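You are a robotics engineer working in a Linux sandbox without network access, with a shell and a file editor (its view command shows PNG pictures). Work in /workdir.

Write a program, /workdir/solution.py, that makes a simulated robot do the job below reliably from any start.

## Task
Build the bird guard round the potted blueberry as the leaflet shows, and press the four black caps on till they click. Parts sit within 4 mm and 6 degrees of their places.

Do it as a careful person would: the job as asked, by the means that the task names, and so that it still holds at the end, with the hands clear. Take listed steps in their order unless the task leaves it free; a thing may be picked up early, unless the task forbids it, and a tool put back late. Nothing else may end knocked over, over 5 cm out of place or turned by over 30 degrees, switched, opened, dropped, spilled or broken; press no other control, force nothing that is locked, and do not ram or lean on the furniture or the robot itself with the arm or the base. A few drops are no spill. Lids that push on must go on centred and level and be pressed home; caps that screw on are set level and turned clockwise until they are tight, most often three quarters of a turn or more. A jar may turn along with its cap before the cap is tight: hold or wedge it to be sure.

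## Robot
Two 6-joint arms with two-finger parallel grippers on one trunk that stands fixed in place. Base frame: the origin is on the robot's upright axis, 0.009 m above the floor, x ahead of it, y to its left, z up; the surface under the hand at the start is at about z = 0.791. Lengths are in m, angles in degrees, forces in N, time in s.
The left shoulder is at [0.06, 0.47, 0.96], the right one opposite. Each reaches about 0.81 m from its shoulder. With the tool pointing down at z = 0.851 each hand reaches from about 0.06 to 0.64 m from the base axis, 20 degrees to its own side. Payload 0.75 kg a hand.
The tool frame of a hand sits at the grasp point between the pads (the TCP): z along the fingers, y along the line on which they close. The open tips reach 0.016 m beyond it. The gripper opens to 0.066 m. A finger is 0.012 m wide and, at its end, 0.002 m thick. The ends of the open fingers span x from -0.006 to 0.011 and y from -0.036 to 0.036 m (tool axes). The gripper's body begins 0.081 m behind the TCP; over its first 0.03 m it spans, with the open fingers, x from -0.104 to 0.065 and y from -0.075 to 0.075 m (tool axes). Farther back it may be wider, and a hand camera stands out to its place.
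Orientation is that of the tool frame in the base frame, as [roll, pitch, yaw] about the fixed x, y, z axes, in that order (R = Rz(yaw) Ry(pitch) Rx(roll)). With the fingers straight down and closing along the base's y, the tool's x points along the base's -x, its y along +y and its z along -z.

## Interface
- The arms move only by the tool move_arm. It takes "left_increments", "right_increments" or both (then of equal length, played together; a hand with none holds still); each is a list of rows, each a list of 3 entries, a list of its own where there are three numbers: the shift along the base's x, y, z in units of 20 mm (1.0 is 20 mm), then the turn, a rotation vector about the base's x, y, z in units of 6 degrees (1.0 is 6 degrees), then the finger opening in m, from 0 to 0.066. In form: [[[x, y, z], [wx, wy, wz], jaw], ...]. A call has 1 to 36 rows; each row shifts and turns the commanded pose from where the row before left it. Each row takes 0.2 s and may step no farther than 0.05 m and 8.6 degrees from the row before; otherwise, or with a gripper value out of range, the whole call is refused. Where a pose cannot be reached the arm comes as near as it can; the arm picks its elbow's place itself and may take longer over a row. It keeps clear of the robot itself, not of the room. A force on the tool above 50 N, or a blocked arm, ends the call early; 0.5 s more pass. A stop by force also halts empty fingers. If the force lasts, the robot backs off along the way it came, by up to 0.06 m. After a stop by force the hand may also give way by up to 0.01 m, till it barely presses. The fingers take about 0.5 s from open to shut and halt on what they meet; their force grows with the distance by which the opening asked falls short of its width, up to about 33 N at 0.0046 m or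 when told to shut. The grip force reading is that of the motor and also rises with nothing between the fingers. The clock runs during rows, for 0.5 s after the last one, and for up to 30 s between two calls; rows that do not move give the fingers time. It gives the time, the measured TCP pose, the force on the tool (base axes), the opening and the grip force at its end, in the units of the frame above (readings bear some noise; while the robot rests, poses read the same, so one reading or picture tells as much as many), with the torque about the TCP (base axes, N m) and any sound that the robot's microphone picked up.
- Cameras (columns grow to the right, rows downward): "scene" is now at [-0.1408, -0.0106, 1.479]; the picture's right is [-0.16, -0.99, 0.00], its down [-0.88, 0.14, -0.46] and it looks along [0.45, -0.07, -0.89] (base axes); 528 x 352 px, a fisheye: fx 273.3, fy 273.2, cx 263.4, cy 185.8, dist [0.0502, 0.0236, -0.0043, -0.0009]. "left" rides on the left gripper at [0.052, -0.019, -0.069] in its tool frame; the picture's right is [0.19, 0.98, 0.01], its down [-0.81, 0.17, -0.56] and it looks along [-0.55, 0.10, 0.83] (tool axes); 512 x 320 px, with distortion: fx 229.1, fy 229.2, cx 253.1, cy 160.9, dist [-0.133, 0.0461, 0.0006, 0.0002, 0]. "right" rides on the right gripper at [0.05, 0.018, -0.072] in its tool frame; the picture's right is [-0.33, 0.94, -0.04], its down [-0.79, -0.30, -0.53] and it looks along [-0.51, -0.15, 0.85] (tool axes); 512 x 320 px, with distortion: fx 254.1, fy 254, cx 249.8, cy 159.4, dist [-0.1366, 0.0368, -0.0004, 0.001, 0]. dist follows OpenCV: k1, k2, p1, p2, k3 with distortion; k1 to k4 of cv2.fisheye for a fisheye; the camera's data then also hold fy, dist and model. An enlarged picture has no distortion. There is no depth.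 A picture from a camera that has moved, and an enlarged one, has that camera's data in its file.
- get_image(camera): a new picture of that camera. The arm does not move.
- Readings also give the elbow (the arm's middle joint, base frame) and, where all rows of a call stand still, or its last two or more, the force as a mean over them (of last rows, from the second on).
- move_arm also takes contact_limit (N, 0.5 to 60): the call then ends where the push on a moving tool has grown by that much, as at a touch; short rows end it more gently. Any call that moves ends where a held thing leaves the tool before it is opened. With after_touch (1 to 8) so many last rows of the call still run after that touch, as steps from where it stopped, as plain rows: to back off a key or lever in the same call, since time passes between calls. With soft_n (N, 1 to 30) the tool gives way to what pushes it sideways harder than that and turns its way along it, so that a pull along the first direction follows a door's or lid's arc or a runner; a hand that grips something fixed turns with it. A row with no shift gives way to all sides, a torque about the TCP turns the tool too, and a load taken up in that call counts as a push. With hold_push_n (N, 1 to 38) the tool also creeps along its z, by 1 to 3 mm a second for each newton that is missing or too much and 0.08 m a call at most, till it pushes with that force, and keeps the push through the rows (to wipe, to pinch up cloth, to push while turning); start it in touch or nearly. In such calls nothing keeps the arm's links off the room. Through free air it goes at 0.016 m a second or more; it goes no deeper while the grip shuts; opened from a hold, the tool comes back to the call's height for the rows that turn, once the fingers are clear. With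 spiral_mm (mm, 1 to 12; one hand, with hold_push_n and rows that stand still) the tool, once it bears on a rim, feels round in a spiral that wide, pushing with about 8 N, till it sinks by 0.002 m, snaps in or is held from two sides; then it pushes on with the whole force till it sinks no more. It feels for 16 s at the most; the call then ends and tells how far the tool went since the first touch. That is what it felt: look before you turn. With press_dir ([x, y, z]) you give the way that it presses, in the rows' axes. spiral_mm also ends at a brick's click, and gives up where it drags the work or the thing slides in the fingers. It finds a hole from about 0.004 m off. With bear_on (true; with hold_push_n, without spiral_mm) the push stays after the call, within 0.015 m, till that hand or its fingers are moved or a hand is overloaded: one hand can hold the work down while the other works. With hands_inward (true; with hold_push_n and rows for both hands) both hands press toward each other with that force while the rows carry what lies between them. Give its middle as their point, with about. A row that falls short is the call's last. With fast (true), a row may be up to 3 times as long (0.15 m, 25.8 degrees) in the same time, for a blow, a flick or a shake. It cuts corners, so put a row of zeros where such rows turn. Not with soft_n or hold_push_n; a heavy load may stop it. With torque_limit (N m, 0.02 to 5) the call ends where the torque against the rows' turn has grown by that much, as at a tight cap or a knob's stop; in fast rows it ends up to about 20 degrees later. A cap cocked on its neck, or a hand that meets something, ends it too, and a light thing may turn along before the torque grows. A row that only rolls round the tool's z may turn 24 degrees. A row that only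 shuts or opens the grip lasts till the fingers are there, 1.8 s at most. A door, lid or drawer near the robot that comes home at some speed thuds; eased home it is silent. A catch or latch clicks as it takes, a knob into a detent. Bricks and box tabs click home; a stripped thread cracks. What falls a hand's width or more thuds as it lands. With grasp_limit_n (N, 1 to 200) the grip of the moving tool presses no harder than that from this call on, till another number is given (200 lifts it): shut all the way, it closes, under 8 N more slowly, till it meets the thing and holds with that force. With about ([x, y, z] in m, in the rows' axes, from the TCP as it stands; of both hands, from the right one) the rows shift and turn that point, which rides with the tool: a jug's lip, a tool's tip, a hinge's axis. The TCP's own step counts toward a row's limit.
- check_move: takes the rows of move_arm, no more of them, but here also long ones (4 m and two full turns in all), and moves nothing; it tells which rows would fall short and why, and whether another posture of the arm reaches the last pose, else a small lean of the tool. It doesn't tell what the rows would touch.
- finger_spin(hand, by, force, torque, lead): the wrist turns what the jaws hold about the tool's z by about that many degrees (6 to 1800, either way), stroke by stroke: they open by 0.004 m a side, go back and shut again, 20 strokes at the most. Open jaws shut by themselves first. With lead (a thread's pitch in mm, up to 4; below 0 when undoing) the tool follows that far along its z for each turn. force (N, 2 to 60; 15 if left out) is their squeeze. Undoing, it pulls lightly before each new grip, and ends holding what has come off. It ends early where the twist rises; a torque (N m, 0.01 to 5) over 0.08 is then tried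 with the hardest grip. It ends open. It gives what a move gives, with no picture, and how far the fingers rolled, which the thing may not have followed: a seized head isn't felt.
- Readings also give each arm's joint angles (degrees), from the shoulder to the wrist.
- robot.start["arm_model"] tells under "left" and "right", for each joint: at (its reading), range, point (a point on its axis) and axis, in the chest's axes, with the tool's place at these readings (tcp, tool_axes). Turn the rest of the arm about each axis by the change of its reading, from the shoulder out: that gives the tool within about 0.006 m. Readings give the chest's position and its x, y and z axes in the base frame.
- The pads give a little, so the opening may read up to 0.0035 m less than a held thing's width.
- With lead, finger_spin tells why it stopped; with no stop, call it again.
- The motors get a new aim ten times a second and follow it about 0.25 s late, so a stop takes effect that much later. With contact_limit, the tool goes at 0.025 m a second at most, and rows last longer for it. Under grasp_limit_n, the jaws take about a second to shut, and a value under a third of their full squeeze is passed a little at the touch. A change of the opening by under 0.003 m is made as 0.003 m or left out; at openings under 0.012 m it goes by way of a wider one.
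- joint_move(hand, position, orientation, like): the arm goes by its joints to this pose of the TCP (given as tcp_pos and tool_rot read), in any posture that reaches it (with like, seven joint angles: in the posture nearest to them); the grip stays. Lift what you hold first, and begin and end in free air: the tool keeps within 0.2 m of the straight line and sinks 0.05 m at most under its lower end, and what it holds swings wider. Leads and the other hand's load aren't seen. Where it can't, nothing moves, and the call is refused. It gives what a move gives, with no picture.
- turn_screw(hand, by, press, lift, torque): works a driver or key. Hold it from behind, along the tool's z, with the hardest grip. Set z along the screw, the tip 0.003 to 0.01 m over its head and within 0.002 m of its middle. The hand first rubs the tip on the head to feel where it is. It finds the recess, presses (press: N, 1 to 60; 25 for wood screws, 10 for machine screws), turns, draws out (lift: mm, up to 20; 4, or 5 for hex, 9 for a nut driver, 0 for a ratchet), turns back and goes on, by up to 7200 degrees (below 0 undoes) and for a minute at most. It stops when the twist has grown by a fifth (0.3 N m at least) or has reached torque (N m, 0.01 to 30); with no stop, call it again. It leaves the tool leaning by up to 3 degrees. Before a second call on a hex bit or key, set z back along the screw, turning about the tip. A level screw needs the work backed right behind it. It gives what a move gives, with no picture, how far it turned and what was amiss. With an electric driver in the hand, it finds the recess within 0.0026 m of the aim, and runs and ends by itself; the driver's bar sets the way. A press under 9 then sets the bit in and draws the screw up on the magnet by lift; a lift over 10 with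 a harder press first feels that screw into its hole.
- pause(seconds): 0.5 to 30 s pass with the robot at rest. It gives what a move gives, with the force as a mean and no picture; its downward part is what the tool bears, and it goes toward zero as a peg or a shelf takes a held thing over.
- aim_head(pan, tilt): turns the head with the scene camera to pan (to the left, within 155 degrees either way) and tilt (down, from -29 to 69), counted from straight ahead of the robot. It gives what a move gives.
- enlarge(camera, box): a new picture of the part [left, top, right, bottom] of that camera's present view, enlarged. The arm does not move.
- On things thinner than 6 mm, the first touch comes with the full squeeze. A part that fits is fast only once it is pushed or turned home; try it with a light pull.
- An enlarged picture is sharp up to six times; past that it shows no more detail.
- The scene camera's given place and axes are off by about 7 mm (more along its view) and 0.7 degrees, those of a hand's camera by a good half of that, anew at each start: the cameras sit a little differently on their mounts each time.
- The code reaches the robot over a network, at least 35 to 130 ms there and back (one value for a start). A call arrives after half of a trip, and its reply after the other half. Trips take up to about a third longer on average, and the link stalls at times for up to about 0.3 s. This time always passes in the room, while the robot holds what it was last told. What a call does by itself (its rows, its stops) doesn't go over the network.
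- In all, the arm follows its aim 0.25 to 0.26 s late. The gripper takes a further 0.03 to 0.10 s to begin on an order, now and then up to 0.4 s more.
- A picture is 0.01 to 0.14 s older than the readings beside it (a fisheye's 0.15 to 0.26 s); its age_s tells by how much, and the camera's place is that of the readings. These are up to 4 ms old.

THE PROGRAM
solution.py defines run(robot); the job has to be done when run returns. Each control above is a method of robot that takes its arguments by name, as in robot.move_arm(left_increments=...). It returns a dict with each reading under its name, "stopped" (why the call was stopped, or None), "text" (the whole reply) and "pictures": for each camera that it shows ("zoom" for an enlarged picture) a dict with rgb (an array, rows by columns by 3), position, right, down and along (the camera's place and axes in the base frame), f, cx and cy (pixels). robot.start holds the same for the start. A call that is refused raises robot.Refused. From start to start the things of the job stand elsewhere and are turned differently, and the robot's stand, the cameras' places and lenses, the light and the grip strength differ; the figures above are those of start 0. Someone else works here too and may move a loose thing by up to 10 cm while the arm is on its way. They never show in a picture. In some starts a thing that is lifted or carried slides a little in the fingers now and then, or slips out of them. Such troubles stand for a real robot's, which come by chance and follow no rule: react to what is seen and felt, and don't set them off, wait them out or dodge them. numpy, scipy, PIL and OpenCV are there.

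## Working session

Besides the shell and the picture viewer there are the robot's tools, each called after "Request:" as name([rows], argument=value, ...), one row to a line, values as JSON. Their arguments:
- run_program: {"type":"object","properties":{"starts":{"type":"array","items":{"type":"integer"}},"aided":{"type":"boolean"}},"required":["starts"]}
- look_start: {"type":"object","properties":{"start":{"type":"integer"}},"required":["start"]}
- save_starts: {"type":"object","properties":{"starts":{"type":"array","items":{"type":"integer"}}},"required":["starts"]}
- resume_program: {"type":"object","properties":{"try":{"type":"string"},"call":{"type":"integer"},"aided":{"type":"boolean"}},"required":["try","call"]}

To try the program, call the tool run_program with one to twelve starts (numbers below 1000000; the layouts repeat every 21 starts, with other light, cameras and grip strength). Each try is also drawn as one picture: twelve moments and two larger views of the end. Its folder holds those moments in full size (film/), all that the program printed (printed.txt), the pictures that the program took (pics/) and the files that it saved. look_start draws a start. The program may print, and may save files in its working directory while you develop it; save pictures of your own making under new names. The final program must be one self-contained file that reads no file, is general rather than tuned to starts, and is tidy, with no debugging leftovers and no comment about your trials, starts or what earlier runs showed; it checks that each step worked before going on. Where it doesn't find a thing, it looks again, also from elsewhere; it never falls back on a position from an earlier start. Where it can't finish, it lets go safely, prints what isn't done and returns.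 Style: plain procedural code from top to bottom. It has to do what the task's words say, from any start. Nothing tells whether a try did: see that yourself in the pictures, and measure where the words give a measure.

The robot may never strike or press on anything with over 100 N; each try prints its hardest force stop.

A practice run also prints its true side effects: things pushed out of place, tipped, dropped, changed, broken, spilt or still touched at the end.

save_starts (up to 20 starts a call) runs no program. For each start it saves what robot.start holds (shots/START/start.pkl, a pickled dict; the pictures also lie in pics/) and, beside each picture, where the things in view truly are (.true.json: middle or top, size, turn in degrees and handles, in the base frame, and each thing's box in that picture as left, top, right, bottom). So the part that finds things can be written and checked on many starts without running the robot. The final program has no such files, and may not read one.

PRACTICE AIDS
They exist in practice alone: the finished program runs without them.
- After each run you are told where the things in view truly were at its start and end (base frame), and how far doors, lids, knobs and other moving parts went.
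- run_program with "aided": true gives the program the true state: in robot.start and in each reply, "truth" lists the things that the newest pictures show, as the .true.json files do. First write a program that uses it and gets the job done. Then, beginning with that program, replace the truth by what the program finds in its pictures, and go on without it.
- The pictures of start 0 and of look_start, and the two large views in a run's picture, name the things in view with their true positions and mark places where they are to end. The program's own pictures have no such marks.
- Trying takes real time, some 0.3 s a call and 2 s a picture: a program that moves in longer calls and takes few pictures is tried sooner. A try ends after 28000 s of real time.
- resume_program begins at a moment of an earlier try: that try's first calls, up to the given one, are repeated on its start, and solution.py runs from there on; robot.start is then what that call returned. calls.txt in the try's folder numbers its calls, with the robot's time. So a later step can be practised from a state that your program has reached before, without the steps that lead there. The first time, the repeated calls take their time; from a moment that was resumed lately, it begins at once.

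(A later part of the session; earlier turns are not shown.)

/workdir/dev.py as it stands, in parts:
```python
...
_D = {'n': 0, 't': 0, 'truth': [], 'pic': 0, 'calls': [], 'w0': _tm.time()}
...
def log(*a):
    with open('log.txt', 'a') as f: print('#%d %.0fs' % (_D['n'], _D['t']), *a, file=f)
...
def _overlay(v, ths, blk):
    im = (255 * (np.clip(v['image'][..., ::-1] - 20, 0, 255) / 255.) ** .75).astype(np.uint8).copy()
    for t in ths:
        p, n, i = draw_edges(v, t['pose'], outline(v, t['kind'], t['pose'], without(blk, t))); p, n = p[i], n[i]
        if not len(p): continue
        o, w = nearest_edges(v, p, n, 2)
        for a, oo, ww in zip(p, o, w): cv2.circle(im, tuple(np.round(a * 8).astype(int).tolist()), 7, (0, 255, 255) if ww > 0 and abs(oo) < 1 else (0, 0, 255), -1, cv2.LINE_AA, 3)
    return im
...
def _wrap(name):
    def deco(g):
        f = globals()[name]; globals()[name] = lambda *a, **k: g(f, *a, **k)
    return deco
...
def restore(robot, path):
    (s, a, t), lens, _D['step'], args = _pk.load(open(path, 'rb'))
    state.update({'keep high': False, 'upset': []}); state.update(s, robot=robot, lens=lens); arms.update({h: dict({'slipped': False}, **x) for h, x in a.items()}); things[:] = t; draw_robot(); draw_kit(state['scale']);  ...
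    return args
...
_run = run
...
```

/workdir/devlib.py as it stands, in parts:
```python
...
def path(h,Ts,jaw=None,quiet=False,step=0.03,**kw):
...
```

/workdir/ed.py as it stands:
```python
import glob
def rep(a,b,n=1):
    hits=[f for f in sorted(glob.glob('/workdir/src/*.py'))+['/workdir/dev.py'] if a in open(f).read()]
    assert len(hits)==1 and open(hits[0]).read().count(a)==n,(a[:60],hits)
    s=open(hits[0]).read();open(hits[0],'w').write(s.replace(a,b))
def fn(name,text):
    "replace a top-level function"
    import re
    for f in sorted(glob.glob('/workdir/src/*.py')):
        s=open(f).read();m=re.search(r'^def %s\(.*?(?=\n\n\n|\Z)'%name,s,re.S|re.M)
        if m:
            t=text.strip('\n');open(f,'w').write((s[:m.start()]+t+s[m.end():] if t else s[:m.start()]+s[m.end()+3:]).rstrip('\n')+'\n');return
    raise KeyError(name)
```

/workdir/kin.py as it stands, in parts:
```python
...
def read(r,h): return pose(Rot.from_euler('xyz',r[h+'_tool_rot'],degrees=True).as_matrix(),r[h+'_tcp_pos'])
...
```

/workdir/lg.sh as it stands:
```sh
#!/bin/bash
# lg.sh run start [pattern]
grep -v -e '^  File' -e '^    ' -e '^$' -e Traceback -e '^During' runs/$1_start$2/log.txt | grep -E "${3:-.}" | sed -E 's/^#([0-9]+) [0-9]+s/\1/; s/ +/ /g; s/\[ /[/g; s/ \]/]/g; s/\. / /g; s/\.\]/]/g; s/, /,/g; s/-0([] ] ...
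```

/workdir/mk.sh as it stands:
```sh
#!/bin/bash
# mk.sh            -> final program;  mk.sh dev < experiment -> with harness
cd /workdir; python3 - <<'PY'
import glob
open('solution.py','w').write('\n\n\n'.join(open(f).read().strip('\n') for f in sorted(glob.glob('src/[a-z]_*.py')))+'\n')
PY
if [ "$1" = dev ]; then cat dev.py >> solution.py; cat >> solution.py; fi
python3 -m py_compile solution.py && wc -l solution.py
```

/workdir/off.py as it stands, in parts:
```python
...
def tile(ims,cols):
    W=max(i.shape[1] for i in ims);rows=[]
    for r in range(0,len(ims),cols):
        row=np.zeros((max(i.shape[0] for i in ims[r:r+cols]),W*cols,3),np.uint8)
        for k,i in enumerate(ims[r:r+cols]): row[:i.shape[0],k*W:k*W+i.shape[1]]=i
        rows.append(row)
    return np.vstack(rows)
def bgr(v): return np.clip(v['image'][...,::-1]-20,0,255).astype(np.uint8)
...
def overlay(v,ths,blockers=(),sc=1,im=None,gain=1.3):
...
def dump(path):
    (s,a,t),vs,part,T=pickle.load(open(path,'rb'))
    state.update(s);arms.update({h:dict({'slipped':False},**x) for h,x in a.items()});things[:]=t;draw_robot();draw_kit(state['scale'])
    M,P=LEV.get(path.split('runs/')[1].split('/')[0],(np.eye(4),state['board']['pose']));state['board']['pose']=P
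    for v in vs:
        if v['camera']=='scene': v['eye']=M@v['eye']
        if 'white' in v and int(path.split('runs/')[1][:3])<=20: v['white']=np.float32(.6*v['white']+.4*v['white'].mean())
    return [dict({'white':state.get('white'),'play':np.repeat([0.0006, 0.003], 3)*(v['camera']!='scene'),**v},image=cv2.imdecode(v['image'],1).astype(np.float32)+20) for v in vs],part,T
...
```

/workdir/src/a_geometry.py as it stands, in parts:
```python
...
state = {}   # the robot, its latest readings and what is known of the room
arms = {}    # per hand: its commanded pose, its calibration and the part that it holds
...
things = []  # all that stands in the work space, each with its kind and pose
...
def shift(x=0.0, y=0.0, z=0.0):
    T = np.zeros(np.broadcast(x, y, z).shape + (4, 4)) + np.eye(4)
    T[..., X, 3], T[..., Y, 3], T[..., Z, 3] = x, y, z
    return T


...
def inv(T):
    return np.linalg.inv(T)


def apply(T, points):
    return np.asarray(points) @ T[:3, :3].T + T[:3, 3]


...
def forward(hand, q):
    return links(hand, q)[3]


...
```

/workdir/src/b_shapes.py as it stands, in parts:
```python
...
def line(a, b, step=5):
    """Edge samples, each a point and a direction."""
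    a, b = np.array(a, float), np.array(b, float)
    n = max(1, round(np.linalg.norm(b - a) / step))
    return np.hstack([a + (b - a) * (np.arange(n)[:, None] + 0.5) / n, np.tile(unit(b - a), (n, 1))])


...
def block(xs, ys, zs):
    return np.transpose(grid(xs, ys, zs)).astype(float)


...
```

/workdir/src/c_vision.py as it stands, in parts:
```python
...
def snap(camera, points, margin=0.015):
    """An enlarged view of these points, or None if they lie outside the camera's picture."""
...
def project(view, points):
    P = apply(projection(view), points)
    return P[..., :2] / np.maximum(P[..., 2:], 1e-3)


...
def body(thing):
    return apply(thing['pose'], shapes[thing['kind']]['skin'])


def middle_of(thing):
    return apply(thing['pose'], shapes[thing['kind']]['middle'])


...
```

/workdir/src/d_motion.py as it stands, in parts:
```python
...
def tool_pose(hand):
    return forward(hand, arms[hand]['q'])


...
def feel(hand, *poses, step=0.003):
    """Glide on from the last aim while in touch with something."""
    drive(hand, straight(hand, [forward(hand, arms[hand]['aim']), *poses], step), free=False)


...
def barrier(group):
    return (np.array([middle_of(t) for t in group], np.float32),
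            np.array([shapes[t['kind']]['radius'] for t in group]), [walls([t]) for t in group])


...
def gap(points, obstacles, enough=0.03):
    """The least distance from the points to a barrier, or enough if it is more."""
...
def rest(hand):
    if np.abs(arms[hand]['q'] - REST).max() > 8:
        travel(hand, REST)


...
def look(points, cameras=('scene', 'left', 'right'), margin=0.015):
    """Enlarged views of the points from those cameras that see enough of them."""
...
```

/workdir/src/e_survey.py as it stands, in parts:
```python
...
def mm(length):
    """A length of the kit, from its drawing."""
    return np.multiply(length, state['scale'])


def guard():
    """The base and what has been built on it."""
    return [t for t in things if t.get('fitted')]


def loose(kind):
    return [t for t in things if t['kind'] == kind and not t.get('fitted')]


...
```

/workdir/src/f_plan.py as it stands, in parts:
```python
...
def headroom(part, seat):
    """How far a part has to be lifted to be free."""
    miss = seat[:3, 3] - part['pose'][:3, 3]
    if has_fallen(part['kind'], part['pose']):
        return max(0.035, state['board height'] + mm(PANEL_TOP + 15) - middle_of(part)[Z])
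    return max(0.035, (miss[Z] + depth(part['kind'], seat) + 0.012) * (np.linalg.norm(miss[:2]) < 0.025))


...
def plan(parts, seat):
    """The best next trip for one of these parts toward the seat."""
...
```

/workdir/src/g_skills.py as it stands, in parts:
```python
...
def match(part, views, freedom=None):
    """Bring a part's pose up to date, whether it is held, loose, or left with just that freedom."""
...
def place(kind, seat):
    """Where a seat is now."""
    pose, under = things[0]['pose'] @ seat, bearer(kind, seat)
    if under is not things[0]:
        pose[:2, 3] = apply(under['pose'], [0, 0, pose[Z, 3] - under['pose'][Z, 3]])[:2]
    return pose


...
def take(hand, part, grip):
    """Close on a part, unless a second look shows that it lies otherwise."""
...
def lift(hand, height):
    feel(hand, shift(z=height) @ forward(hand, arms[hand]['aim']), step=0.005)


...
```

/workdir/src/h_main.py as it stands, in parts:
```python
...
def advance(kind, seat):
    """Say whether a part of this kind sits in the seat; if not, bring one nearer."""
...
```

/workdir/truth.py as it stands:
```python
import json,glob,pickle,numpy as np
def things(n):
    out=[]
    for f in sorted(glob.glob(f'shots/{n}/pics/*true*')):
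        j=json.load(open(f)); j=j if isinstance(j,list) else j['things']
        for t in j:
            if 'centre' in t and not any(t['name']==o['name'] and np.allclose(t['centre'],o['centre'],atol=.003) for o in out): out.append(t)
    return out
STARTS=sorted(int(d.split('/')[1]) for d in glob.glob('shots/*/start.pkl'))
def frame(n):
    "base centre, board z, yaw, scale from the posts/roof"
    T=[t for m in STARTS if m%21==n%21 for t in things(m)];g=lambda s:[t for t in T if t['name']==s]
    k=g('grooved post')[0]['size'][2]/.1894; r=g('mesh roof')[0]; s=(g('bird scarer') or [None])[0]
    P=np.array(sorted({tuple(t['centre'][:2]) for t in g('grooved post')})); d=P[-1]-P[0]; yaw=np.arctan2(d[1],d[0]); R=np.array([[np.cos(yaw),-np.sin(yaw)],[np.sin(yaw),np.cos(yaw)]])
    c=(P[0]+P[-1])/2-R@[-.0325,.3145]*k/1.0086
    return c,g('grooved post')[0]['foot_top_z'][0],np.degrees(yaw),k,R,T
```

View /workdir/runs/037_start214/film.png

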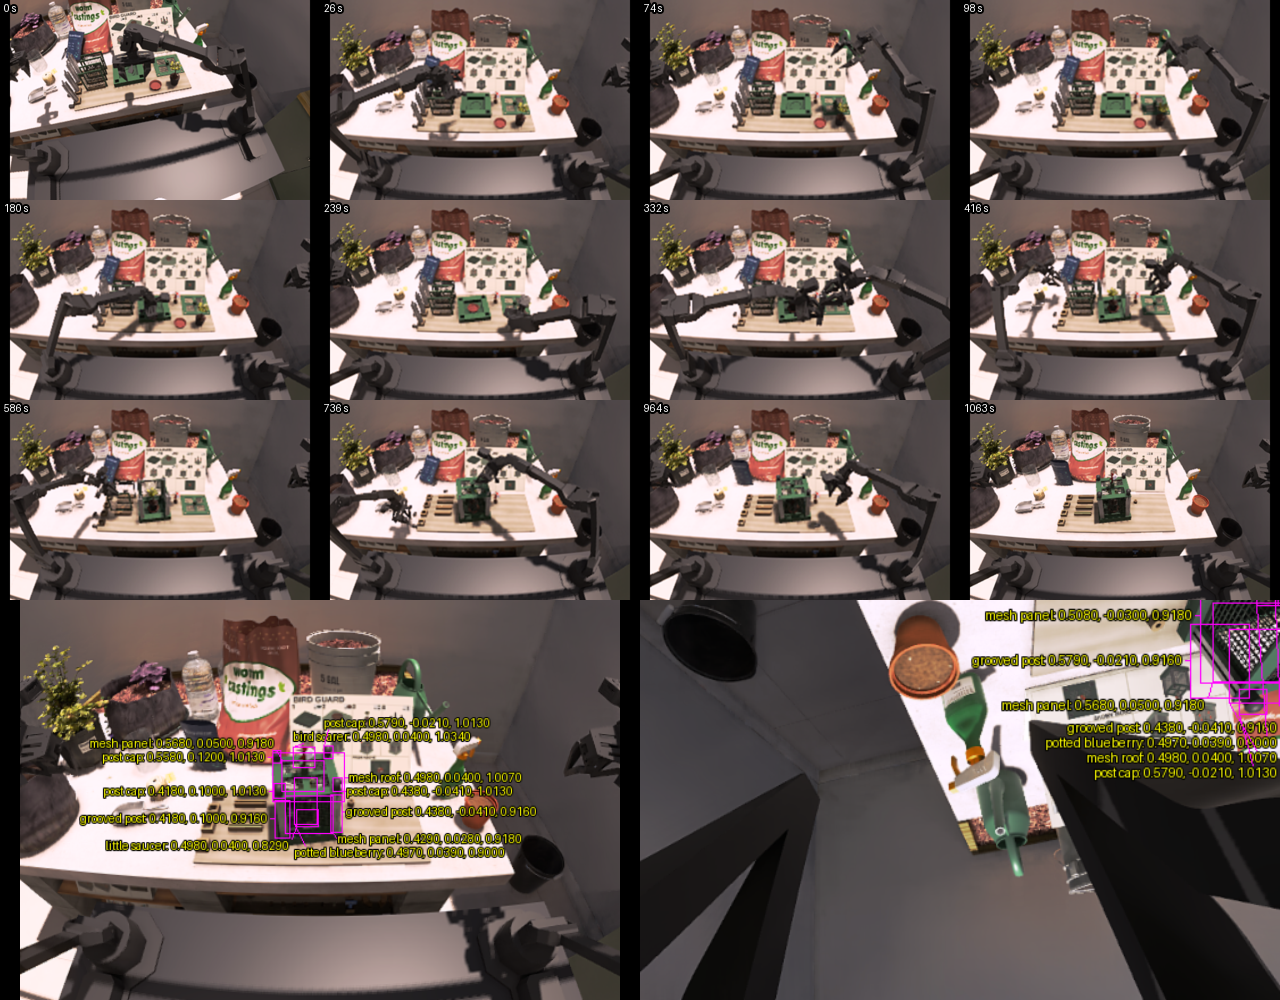

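```bash
cd /workdir && cat > t95.py <<'EOF'
exec(open('off.py').read())
d='runs/037_start214/o/'
ims=[]
for f in ('0403_survey','0545_survey'):
    vs,_,_=dump(d+f+'.pkl');v=vs[0];im=bgr(v).copy();B=state['board']['pose']
    P=project(v,apply(B,mm([[280,60,-12],[280,440,-12]])));cv2.line(im,*[tuple(map(int,p)) for p in P],(0,0,255),1)
    c=project(v,apply(B,mm([270,330,0]))).astype(int);ims.append(cv2.resize(cv2.copyMakeBorder(im,200,200,200,200,0)[c[1]+200-160:c[1]+200+60,c[0]+200-130:c[0]+200+130],None,fx=2,fy=2))
    print([apply(inv(B),middle_of(c))/state['scale'] for c in loose('cap')])
for f in ('0548_cap','0581_cap'):
    vs,p,_=dump(d+f+'.pkl');ims+=[overlay(v,[]) for v in vs];print(middle_of(p))
cv2.imwrite('v/m.png',tile(ims,3))
EOF
python3 t95.py; grep -l -i myco shots/*/pics/*.true.json | head -3
```

```text
[array([-28.98, 374.33,   0.31]), array([-116.9 ,  350.49,    0.27])]
[array([184.68, 214.01,   0.31]), array([263.71, 308.84,   0.45])]
[0.68 0.25 0.82]
[0.76 0.35 0.82]
```

View /workdir/v/m.png

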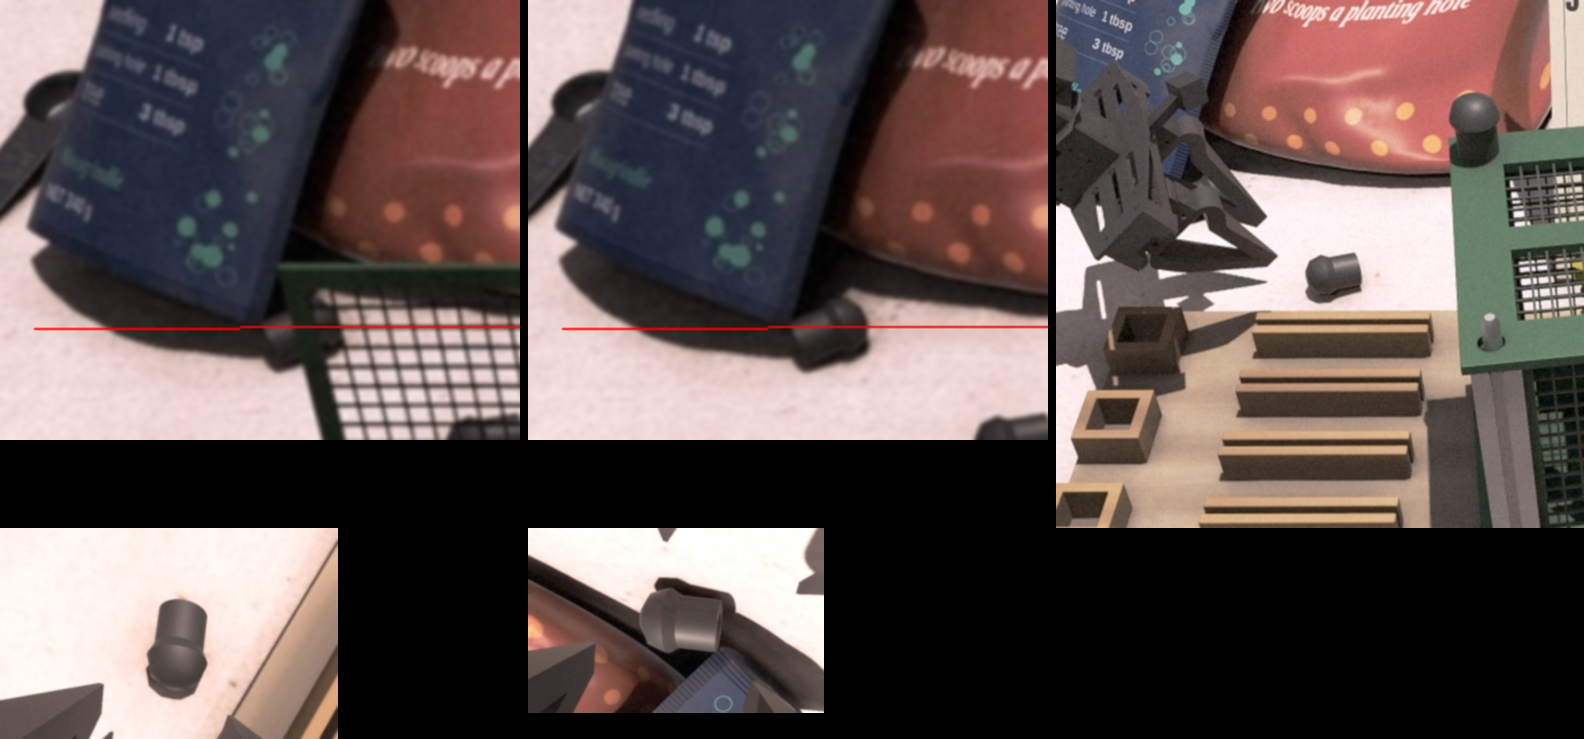

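```bash
cd /workdir && cat > x_pouch.py <<'EOF'
@_wrap('send')
def _(f, hand, *a, **k):
    try: return f(hand, *a, **k)
    finally:
        v = snap('scene', apply(state['board']['pose'], mm(block((230, 380), (280, 430), (-12, 130)))), 0.0)
        _D.setdefault('ims', []).append(cv2.resize(_overlay(v, [], []), (320, 320)))
        log(len(_D['ims']), apply(inv(state['board']['pose']), tool_pose(hand)[:3, 3]) / state['scale'], state['reply'][hand + '_wrist_force'])
def experiment(robot):
    restore(robot, '/workdir/runs/037_start214/ck/579.pkl'); _D['patience'] = 0
    advance('cap', state['seat']); advance('cap', state['seat'])
    I = (_D['ims'] + [0 * _D['ims'][0]] * 10)[:10]; cv2.imwrite('pouch.png', np.vstack([np.hstack(I[:5]), np.hstack(I[5:])]))
EOF
./mk.sh dev < x_pouch.py
```

```text
2506 solution.py
```

Request:
resume_program(try="037_start214", call=579, aided=true)

```text
start 214: the program ran to its end; ended at 957 s after 28 calls; force stops 0; side effects: myco pouch was pushed out of place; picture: runs/038_start214/film.png
truly, at the start (base frame, m): grooved post middle [0.601, 0.34, 0.91], turned 90.0 degrees; mesh panel middle [0.608, 0.223, 0.886], turned -90.0 degrees; grooved post middle [0.53, 0.34, 0.91], turned 90.0 degrees; mesh panel middle [0.559, 0.223, 0.886], turned -90.0 degrees; grooved post middle [0.459, 0.34, 0.91], turned -86.0 degrees; mesh panel middle [0.51, 0.222, 0.886], turned -90.0 degrees; grooved post middle [0.388, 0.339, 0.91], turned 90.0 degrees; mesh panel middle [0.458, 0.222, 0.886], turned -90.0 degrees; little saucer middle [0.39, -0.112, 0.824], turned -90.0 degrees; potted blueberry middle [0.389, -0.221, 0.89], turned -90.0 degrees; mesh roof middle [0.542, -0.221, 0.831], turned -90.0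 degrees; bird scarer middle [0.56, -0.097, 0.852], turned -90.0 degrees; post cap middle [0.458, 0.406, 0.814], turned -61.0 degrees; post cap middle [0.754, 0.34, 0.815], turned 21.0 degrees; post cap middle [0.369, 0.381, 0.814], turned -7.0 degrees; guard board middle [0.489, 0.025, 0.819], turned -90.0 degrees
truly, at the end (base frame, m): grooved post middle [0.418, 0.1, 0.916], turned -172.0 degrees; mesh panel middle [0.429, 0.029, 0.918], turned -82.0 degrees; mesh panel middle [0.568, 0.05, 0.918], turned -82.0 degrees; grooved post middle [0.438, -0.041, 0.916], turned -82.0 degrees; mesh panel middle [0.508, -0.03, 0.918], turned -172.0 degrees; grooved post middle [0.579, -0.021, 0.916], turned -82.0 degrees; mesh panel middle [0.489, 0.11, 0.918], turned 8.0 degrees; little saucer middle [0.498, 0.04, 0.829], turned -72.0 degrees; potted blueberry middle [0.497, 0.039, 0.9], turned -41.0 degrees; mesh roof middle [0.498, 0.04, 1.007], turned 8.0 degrees; bird scarer middle [0.56, -0.097, 0.852], turned -90.0 degrees; post cap middle [0.579, -0.021, 1.013], turned 117.0 degrees; post cap middle [0.438, -0.041, 1.013], turned 148.0 degrees; post cap middle [0.375, -0.098, 0.827], turned -2.0 degrees; post cap middle [0.558, 0.12, 1.013], turned 123.0 degrees; guard base middle [0.498, 0.04, 0.831], turned -82.0 degrees
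```

```bash
cd /workdir && ./lg.sh 038 214
```

```text
579 plan left put down 6.4 grip [-12.1 -3.7 14.8] t99 [[15,58,53,-39,30,60],[74,53,66,-70,50,104]]
581 1 [220.7 303.5 42.9] [-12.9,4.3,3.2]
582 match cap l 0.77 [-2.7 -0.2 -1 -2 -1.8 -4.9] err [-0.6 5 1.3] lean 79.9/83
584 2 [227.5 308.8 33.6] [1.9,-0.7,3.9]
586 3 [252.6 306.3 10.7] [-17.1,4.9,3.1]
588 4 [253.6 308 10.6] [-15.8,5.2,3.6]
590 5 [254 309.1 12.4] [20.5,-6.6,-8.1]
592 6 [253.6 308.1 13.2] [11.0,-4.7,-1.5]
592 took left cap True width 33.5 33.2 [-2.3 0.5 1.4 0.2 -0.1 0]
594 7 [253.6 310.2 45.9] [1.3,0.3,-7.2]
594 plan left put down 1.8 grip [-14.3 -3.1 16.1] t99 [[74,53,66,-70,50,104]]
597 8 [-123.4 -117.6 42.1] [-5.1,13.7,4.0]
599 9 [-70.2 -189.7 163.5] [-7.6,-4.8,-0.4]
601 match cap lr 0.66 [0.1 -0.7 -1 -0.1 0 0.2] err [4.8 3.7 1.4] lean 83.4/85
603 10 [-123.2 -117.8 25.4] [-0.5,0.5,4.4]
605 11 [-123.3 -117.5 24.5] [-1.9,6.5,3.7]
607 12 [-162.2 -105.7 52.6] [3.1,-13.0,-7.5]
```

View /workdir/runs/038_start214/pouch.png

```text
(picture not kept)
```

```bash
cd /workdir && sed '/^def experiment/,$d' x_pouch.py > x_pouch2.py && cat >> x_pouch2.py <<'EOF'
def experiment(robot):
    restore(robot, '/workdir/runs/037_start214/ck/579.pkl'); _D['patience'] = 0
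    trip = plan(loose('cap'), things[0]['pose'] @ state['seat']); part = trip['part']; part['pose'] = trip['poses'][0]
    take('left', part, trip['grip'] @ shift(0.002, 0, -0.003))
    T = forward('left', arms['left']['aim'])
    feel('left', shift(-0.03, 0, 0.003) @ T); lift('left', 0.035); rest('left')
    I = (_D['ims'] + [0 * _D['ims'][0]] * 10)[:10]; cv2.imwrite('pouch.png', np.vstack([np.hstack(I[:5]), np.hstack(I[5:])]))
EOF
./mk.sh dev < x_pouch2.py
```

```text
2509 solution.py
```

Request:
resume_program(try="037_start214", call=579, aided=true)

```text
start 214: the program ran to its end; ended at 945 s after 19 calls; force stops 0; side effects: guard cap is still touched; picture: runs/039_start214/film.png
truly, at the start (base frame, m): grooved post middle [0.601, 0.34, 0.91], turned 90.0 degrees; mesh panel middle [0.608, 0.223, 0.886], turned -90.0 degrees; grooved post middle [0.53, 0.34, 0.91], turned 90.0 degrees; mesh panel middle [0.559, 0.223, 0.886], turned -90.0 degrees; grooved post middle [0.459, 0.34, 0.91], turned -86.0 degrees; mesh panel middle [0.51, 0.222, 0.886], turned -90.0 degrees; grooved post middle [0.388, 0.339, 0.91], turned 90.0 degrees; mesh panel middle [0.458, 0.222, 0.886], turned -90.0 degrees; little saucer middle [0.39, -0.112, 0.824], turned -90.0 degrees; potted blueberry middle [0.389, -0.221, 0.89], turned -90.0 degrees; mesh roof middle [0.542, -0.221, 0.831], turned -90.0 degrees; bird scarer middle [0.56, -0.097, 0.852], turned -90.0 degrees; post cap middle [0.458, 0.406, 0.814], turned -61.0 degrees; post cap middle [0.754, 0.34, 0.815], turned 21.0 degrees; post cap middle [0.369, 0.381, 0.814], turned -7.0 degrees; guard board middle [0.489, 0.025, 0.819], turned -90.0 degrees
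truly, at the end (base frame, m): grooved post middle [0.418, 0.1, 0.916], turned -172.0 degrees; mesh panel middle [0.429, 0.029, 0.918], turned -82.0 degrees; grooved post middle [0.558, 0.12, 0.916], turned 98.0 degrees; mesh panel middle [0.568, 0.05, 0.918], turned -82.0 degrees; grooved post middle [0.438, -0.041, 0.916], turned -82.0 degrees; mesh panel middle [0.508, -0.03, 0.918], turned -172.0 degrees; grooved post middle [0.579, -0.021, 0.916], turned -82.0 degrees; mesh panel middle [0.489, 0.11, 0.918], turned 8.0 degrees; little saucer middle [0.498, 0.04, 0.829], turned -72.0 degrees; potted blueberry middle [0.497, 0.039, 0.9], turned -41.0 degrees; mesh roof middle [0.498, 0.04, 1.007], turned 8.0 degrees; bird scarer middle [0.56, -0.097, 0.852], turned -90.0 degrees; post cap middle [0.579, -0.021, 1.013], turned 117.0 degrees; post cap middle [0.438, -0.041, 1.013], turned 148.0 degrees; post cap middle [0.241, 0.468, 1.224], turned 18.0 degrees; post cap middle [0.558, 0.12, 1.013], turned 123.0 degrees
```

```bash
cd /workdir && ./lg.sh 039 214
```

```text
579 plan left put down 6.4 grip [-12.1 -3.7 14.8] t99 [[15,58,53,-39,30,60],[74,53,66,-70,50,104]]
581 1 [217.4 302 44.3] [-11.8,4.5,3.6]
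582 match cap l 0.76 [-5.4 -1.4 0 0.2 0.2 0.8] err [-1.7 4.4 1.5] lean 82.8/83
584 2 [223.8 303.1 33.7] [-14.0,5.6,2.9]
586 3 [249.3 304.7 11.8] [-18.3,5.5,2.7]
588 4 [249.8 305.6 14.7] [21.4,-6.6,-7.1]
590 5 [249.4 306.2 12.3] [0.3,-0.9,3.4]
592 6 [249.8 306.4 12.1] [2.3,-1.4,4.0]
592 took left cap True width 31.7 33.1 [-0.2 0.8 0.6 -0.1 -0.2 0.2]
594 7 [220.8 307.9 15.9] [17.3,-5.3,-6.6]
596 8 [219.2 307.6 48.7] [1.6,-1.0,-7.3]
598 9 [-249.6 436.8 419.4] [2.6,0.6,5.8]
```

View /workdir/runs/039_start214/pouch.png

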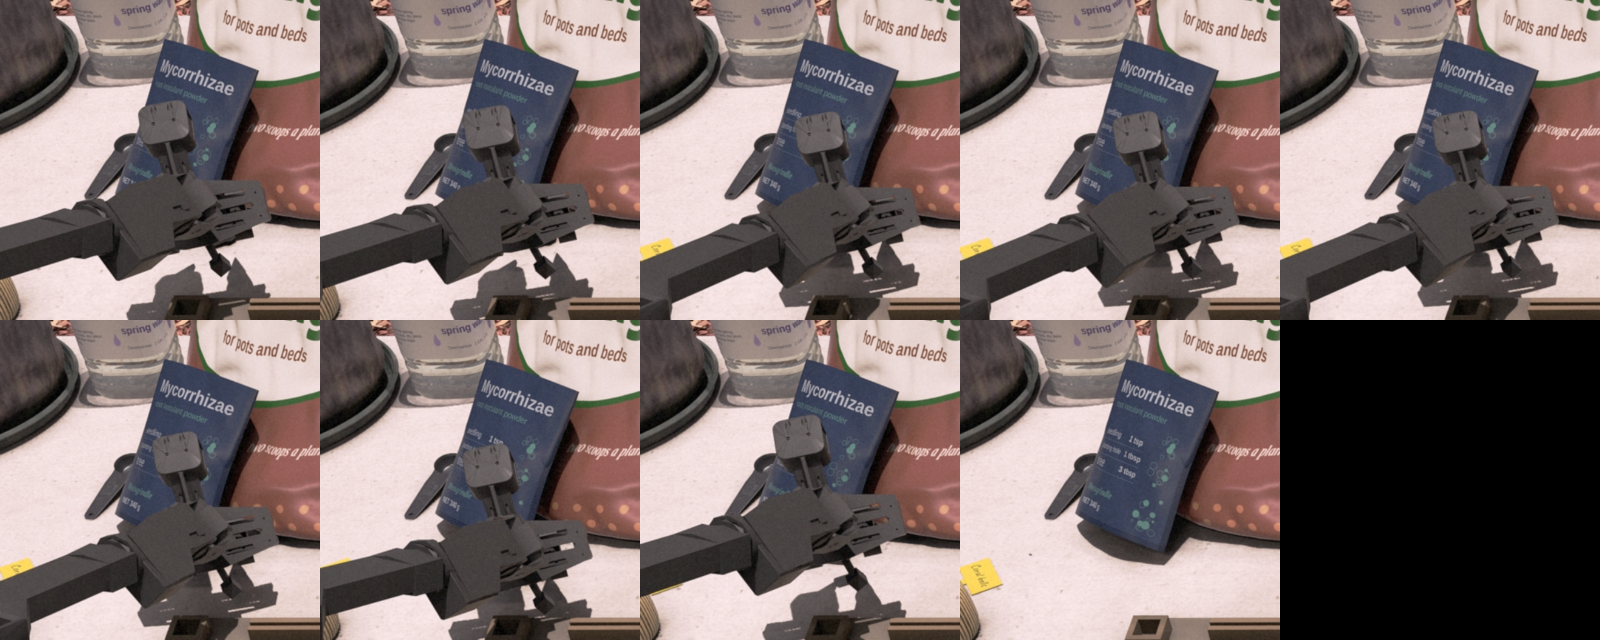

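```bash
cd /workdir && cat > /tmp/e4.py <<'EOF'
import sys; sys.path.insert(0,'/workdir')
from ed import *
fn('pick_up','''
def pick_up(trip, seat):
    """Take a part and lift it. A cap close to the things round the kit is taken by the very tips and drawn away."""
    hand, part = trip['hand'], trip['part']
    kind, part['pose'] = part['kind'], trip['poses'][0]
    wary = kind == 'cap' and gap(body(part) + [0, 0, 0.02], barrier(state['room'])) < 0.012
    if take(hand, part, trip['grip'] @ shift(0.002 * wary, 0, -0.003 * wary)):
        if wary:
            feel(hand, forward(hand, arms[hand]['aim']) @ shift(0.006, 0, -0.018))
        lift(hand, headroom(part, place(kind, seat)))
        if kind != 'cap':
            match(part, look(body(part), margin=0.025))
''')
EOF
python3 /tmp/e4.py && cp -r src old/src_040 && ./mk.sh dev <<'EOF'
def experiment(robot):
    _run(robot); log('END', len(guard()))
EOF
```

```text
2501 solution.py
```

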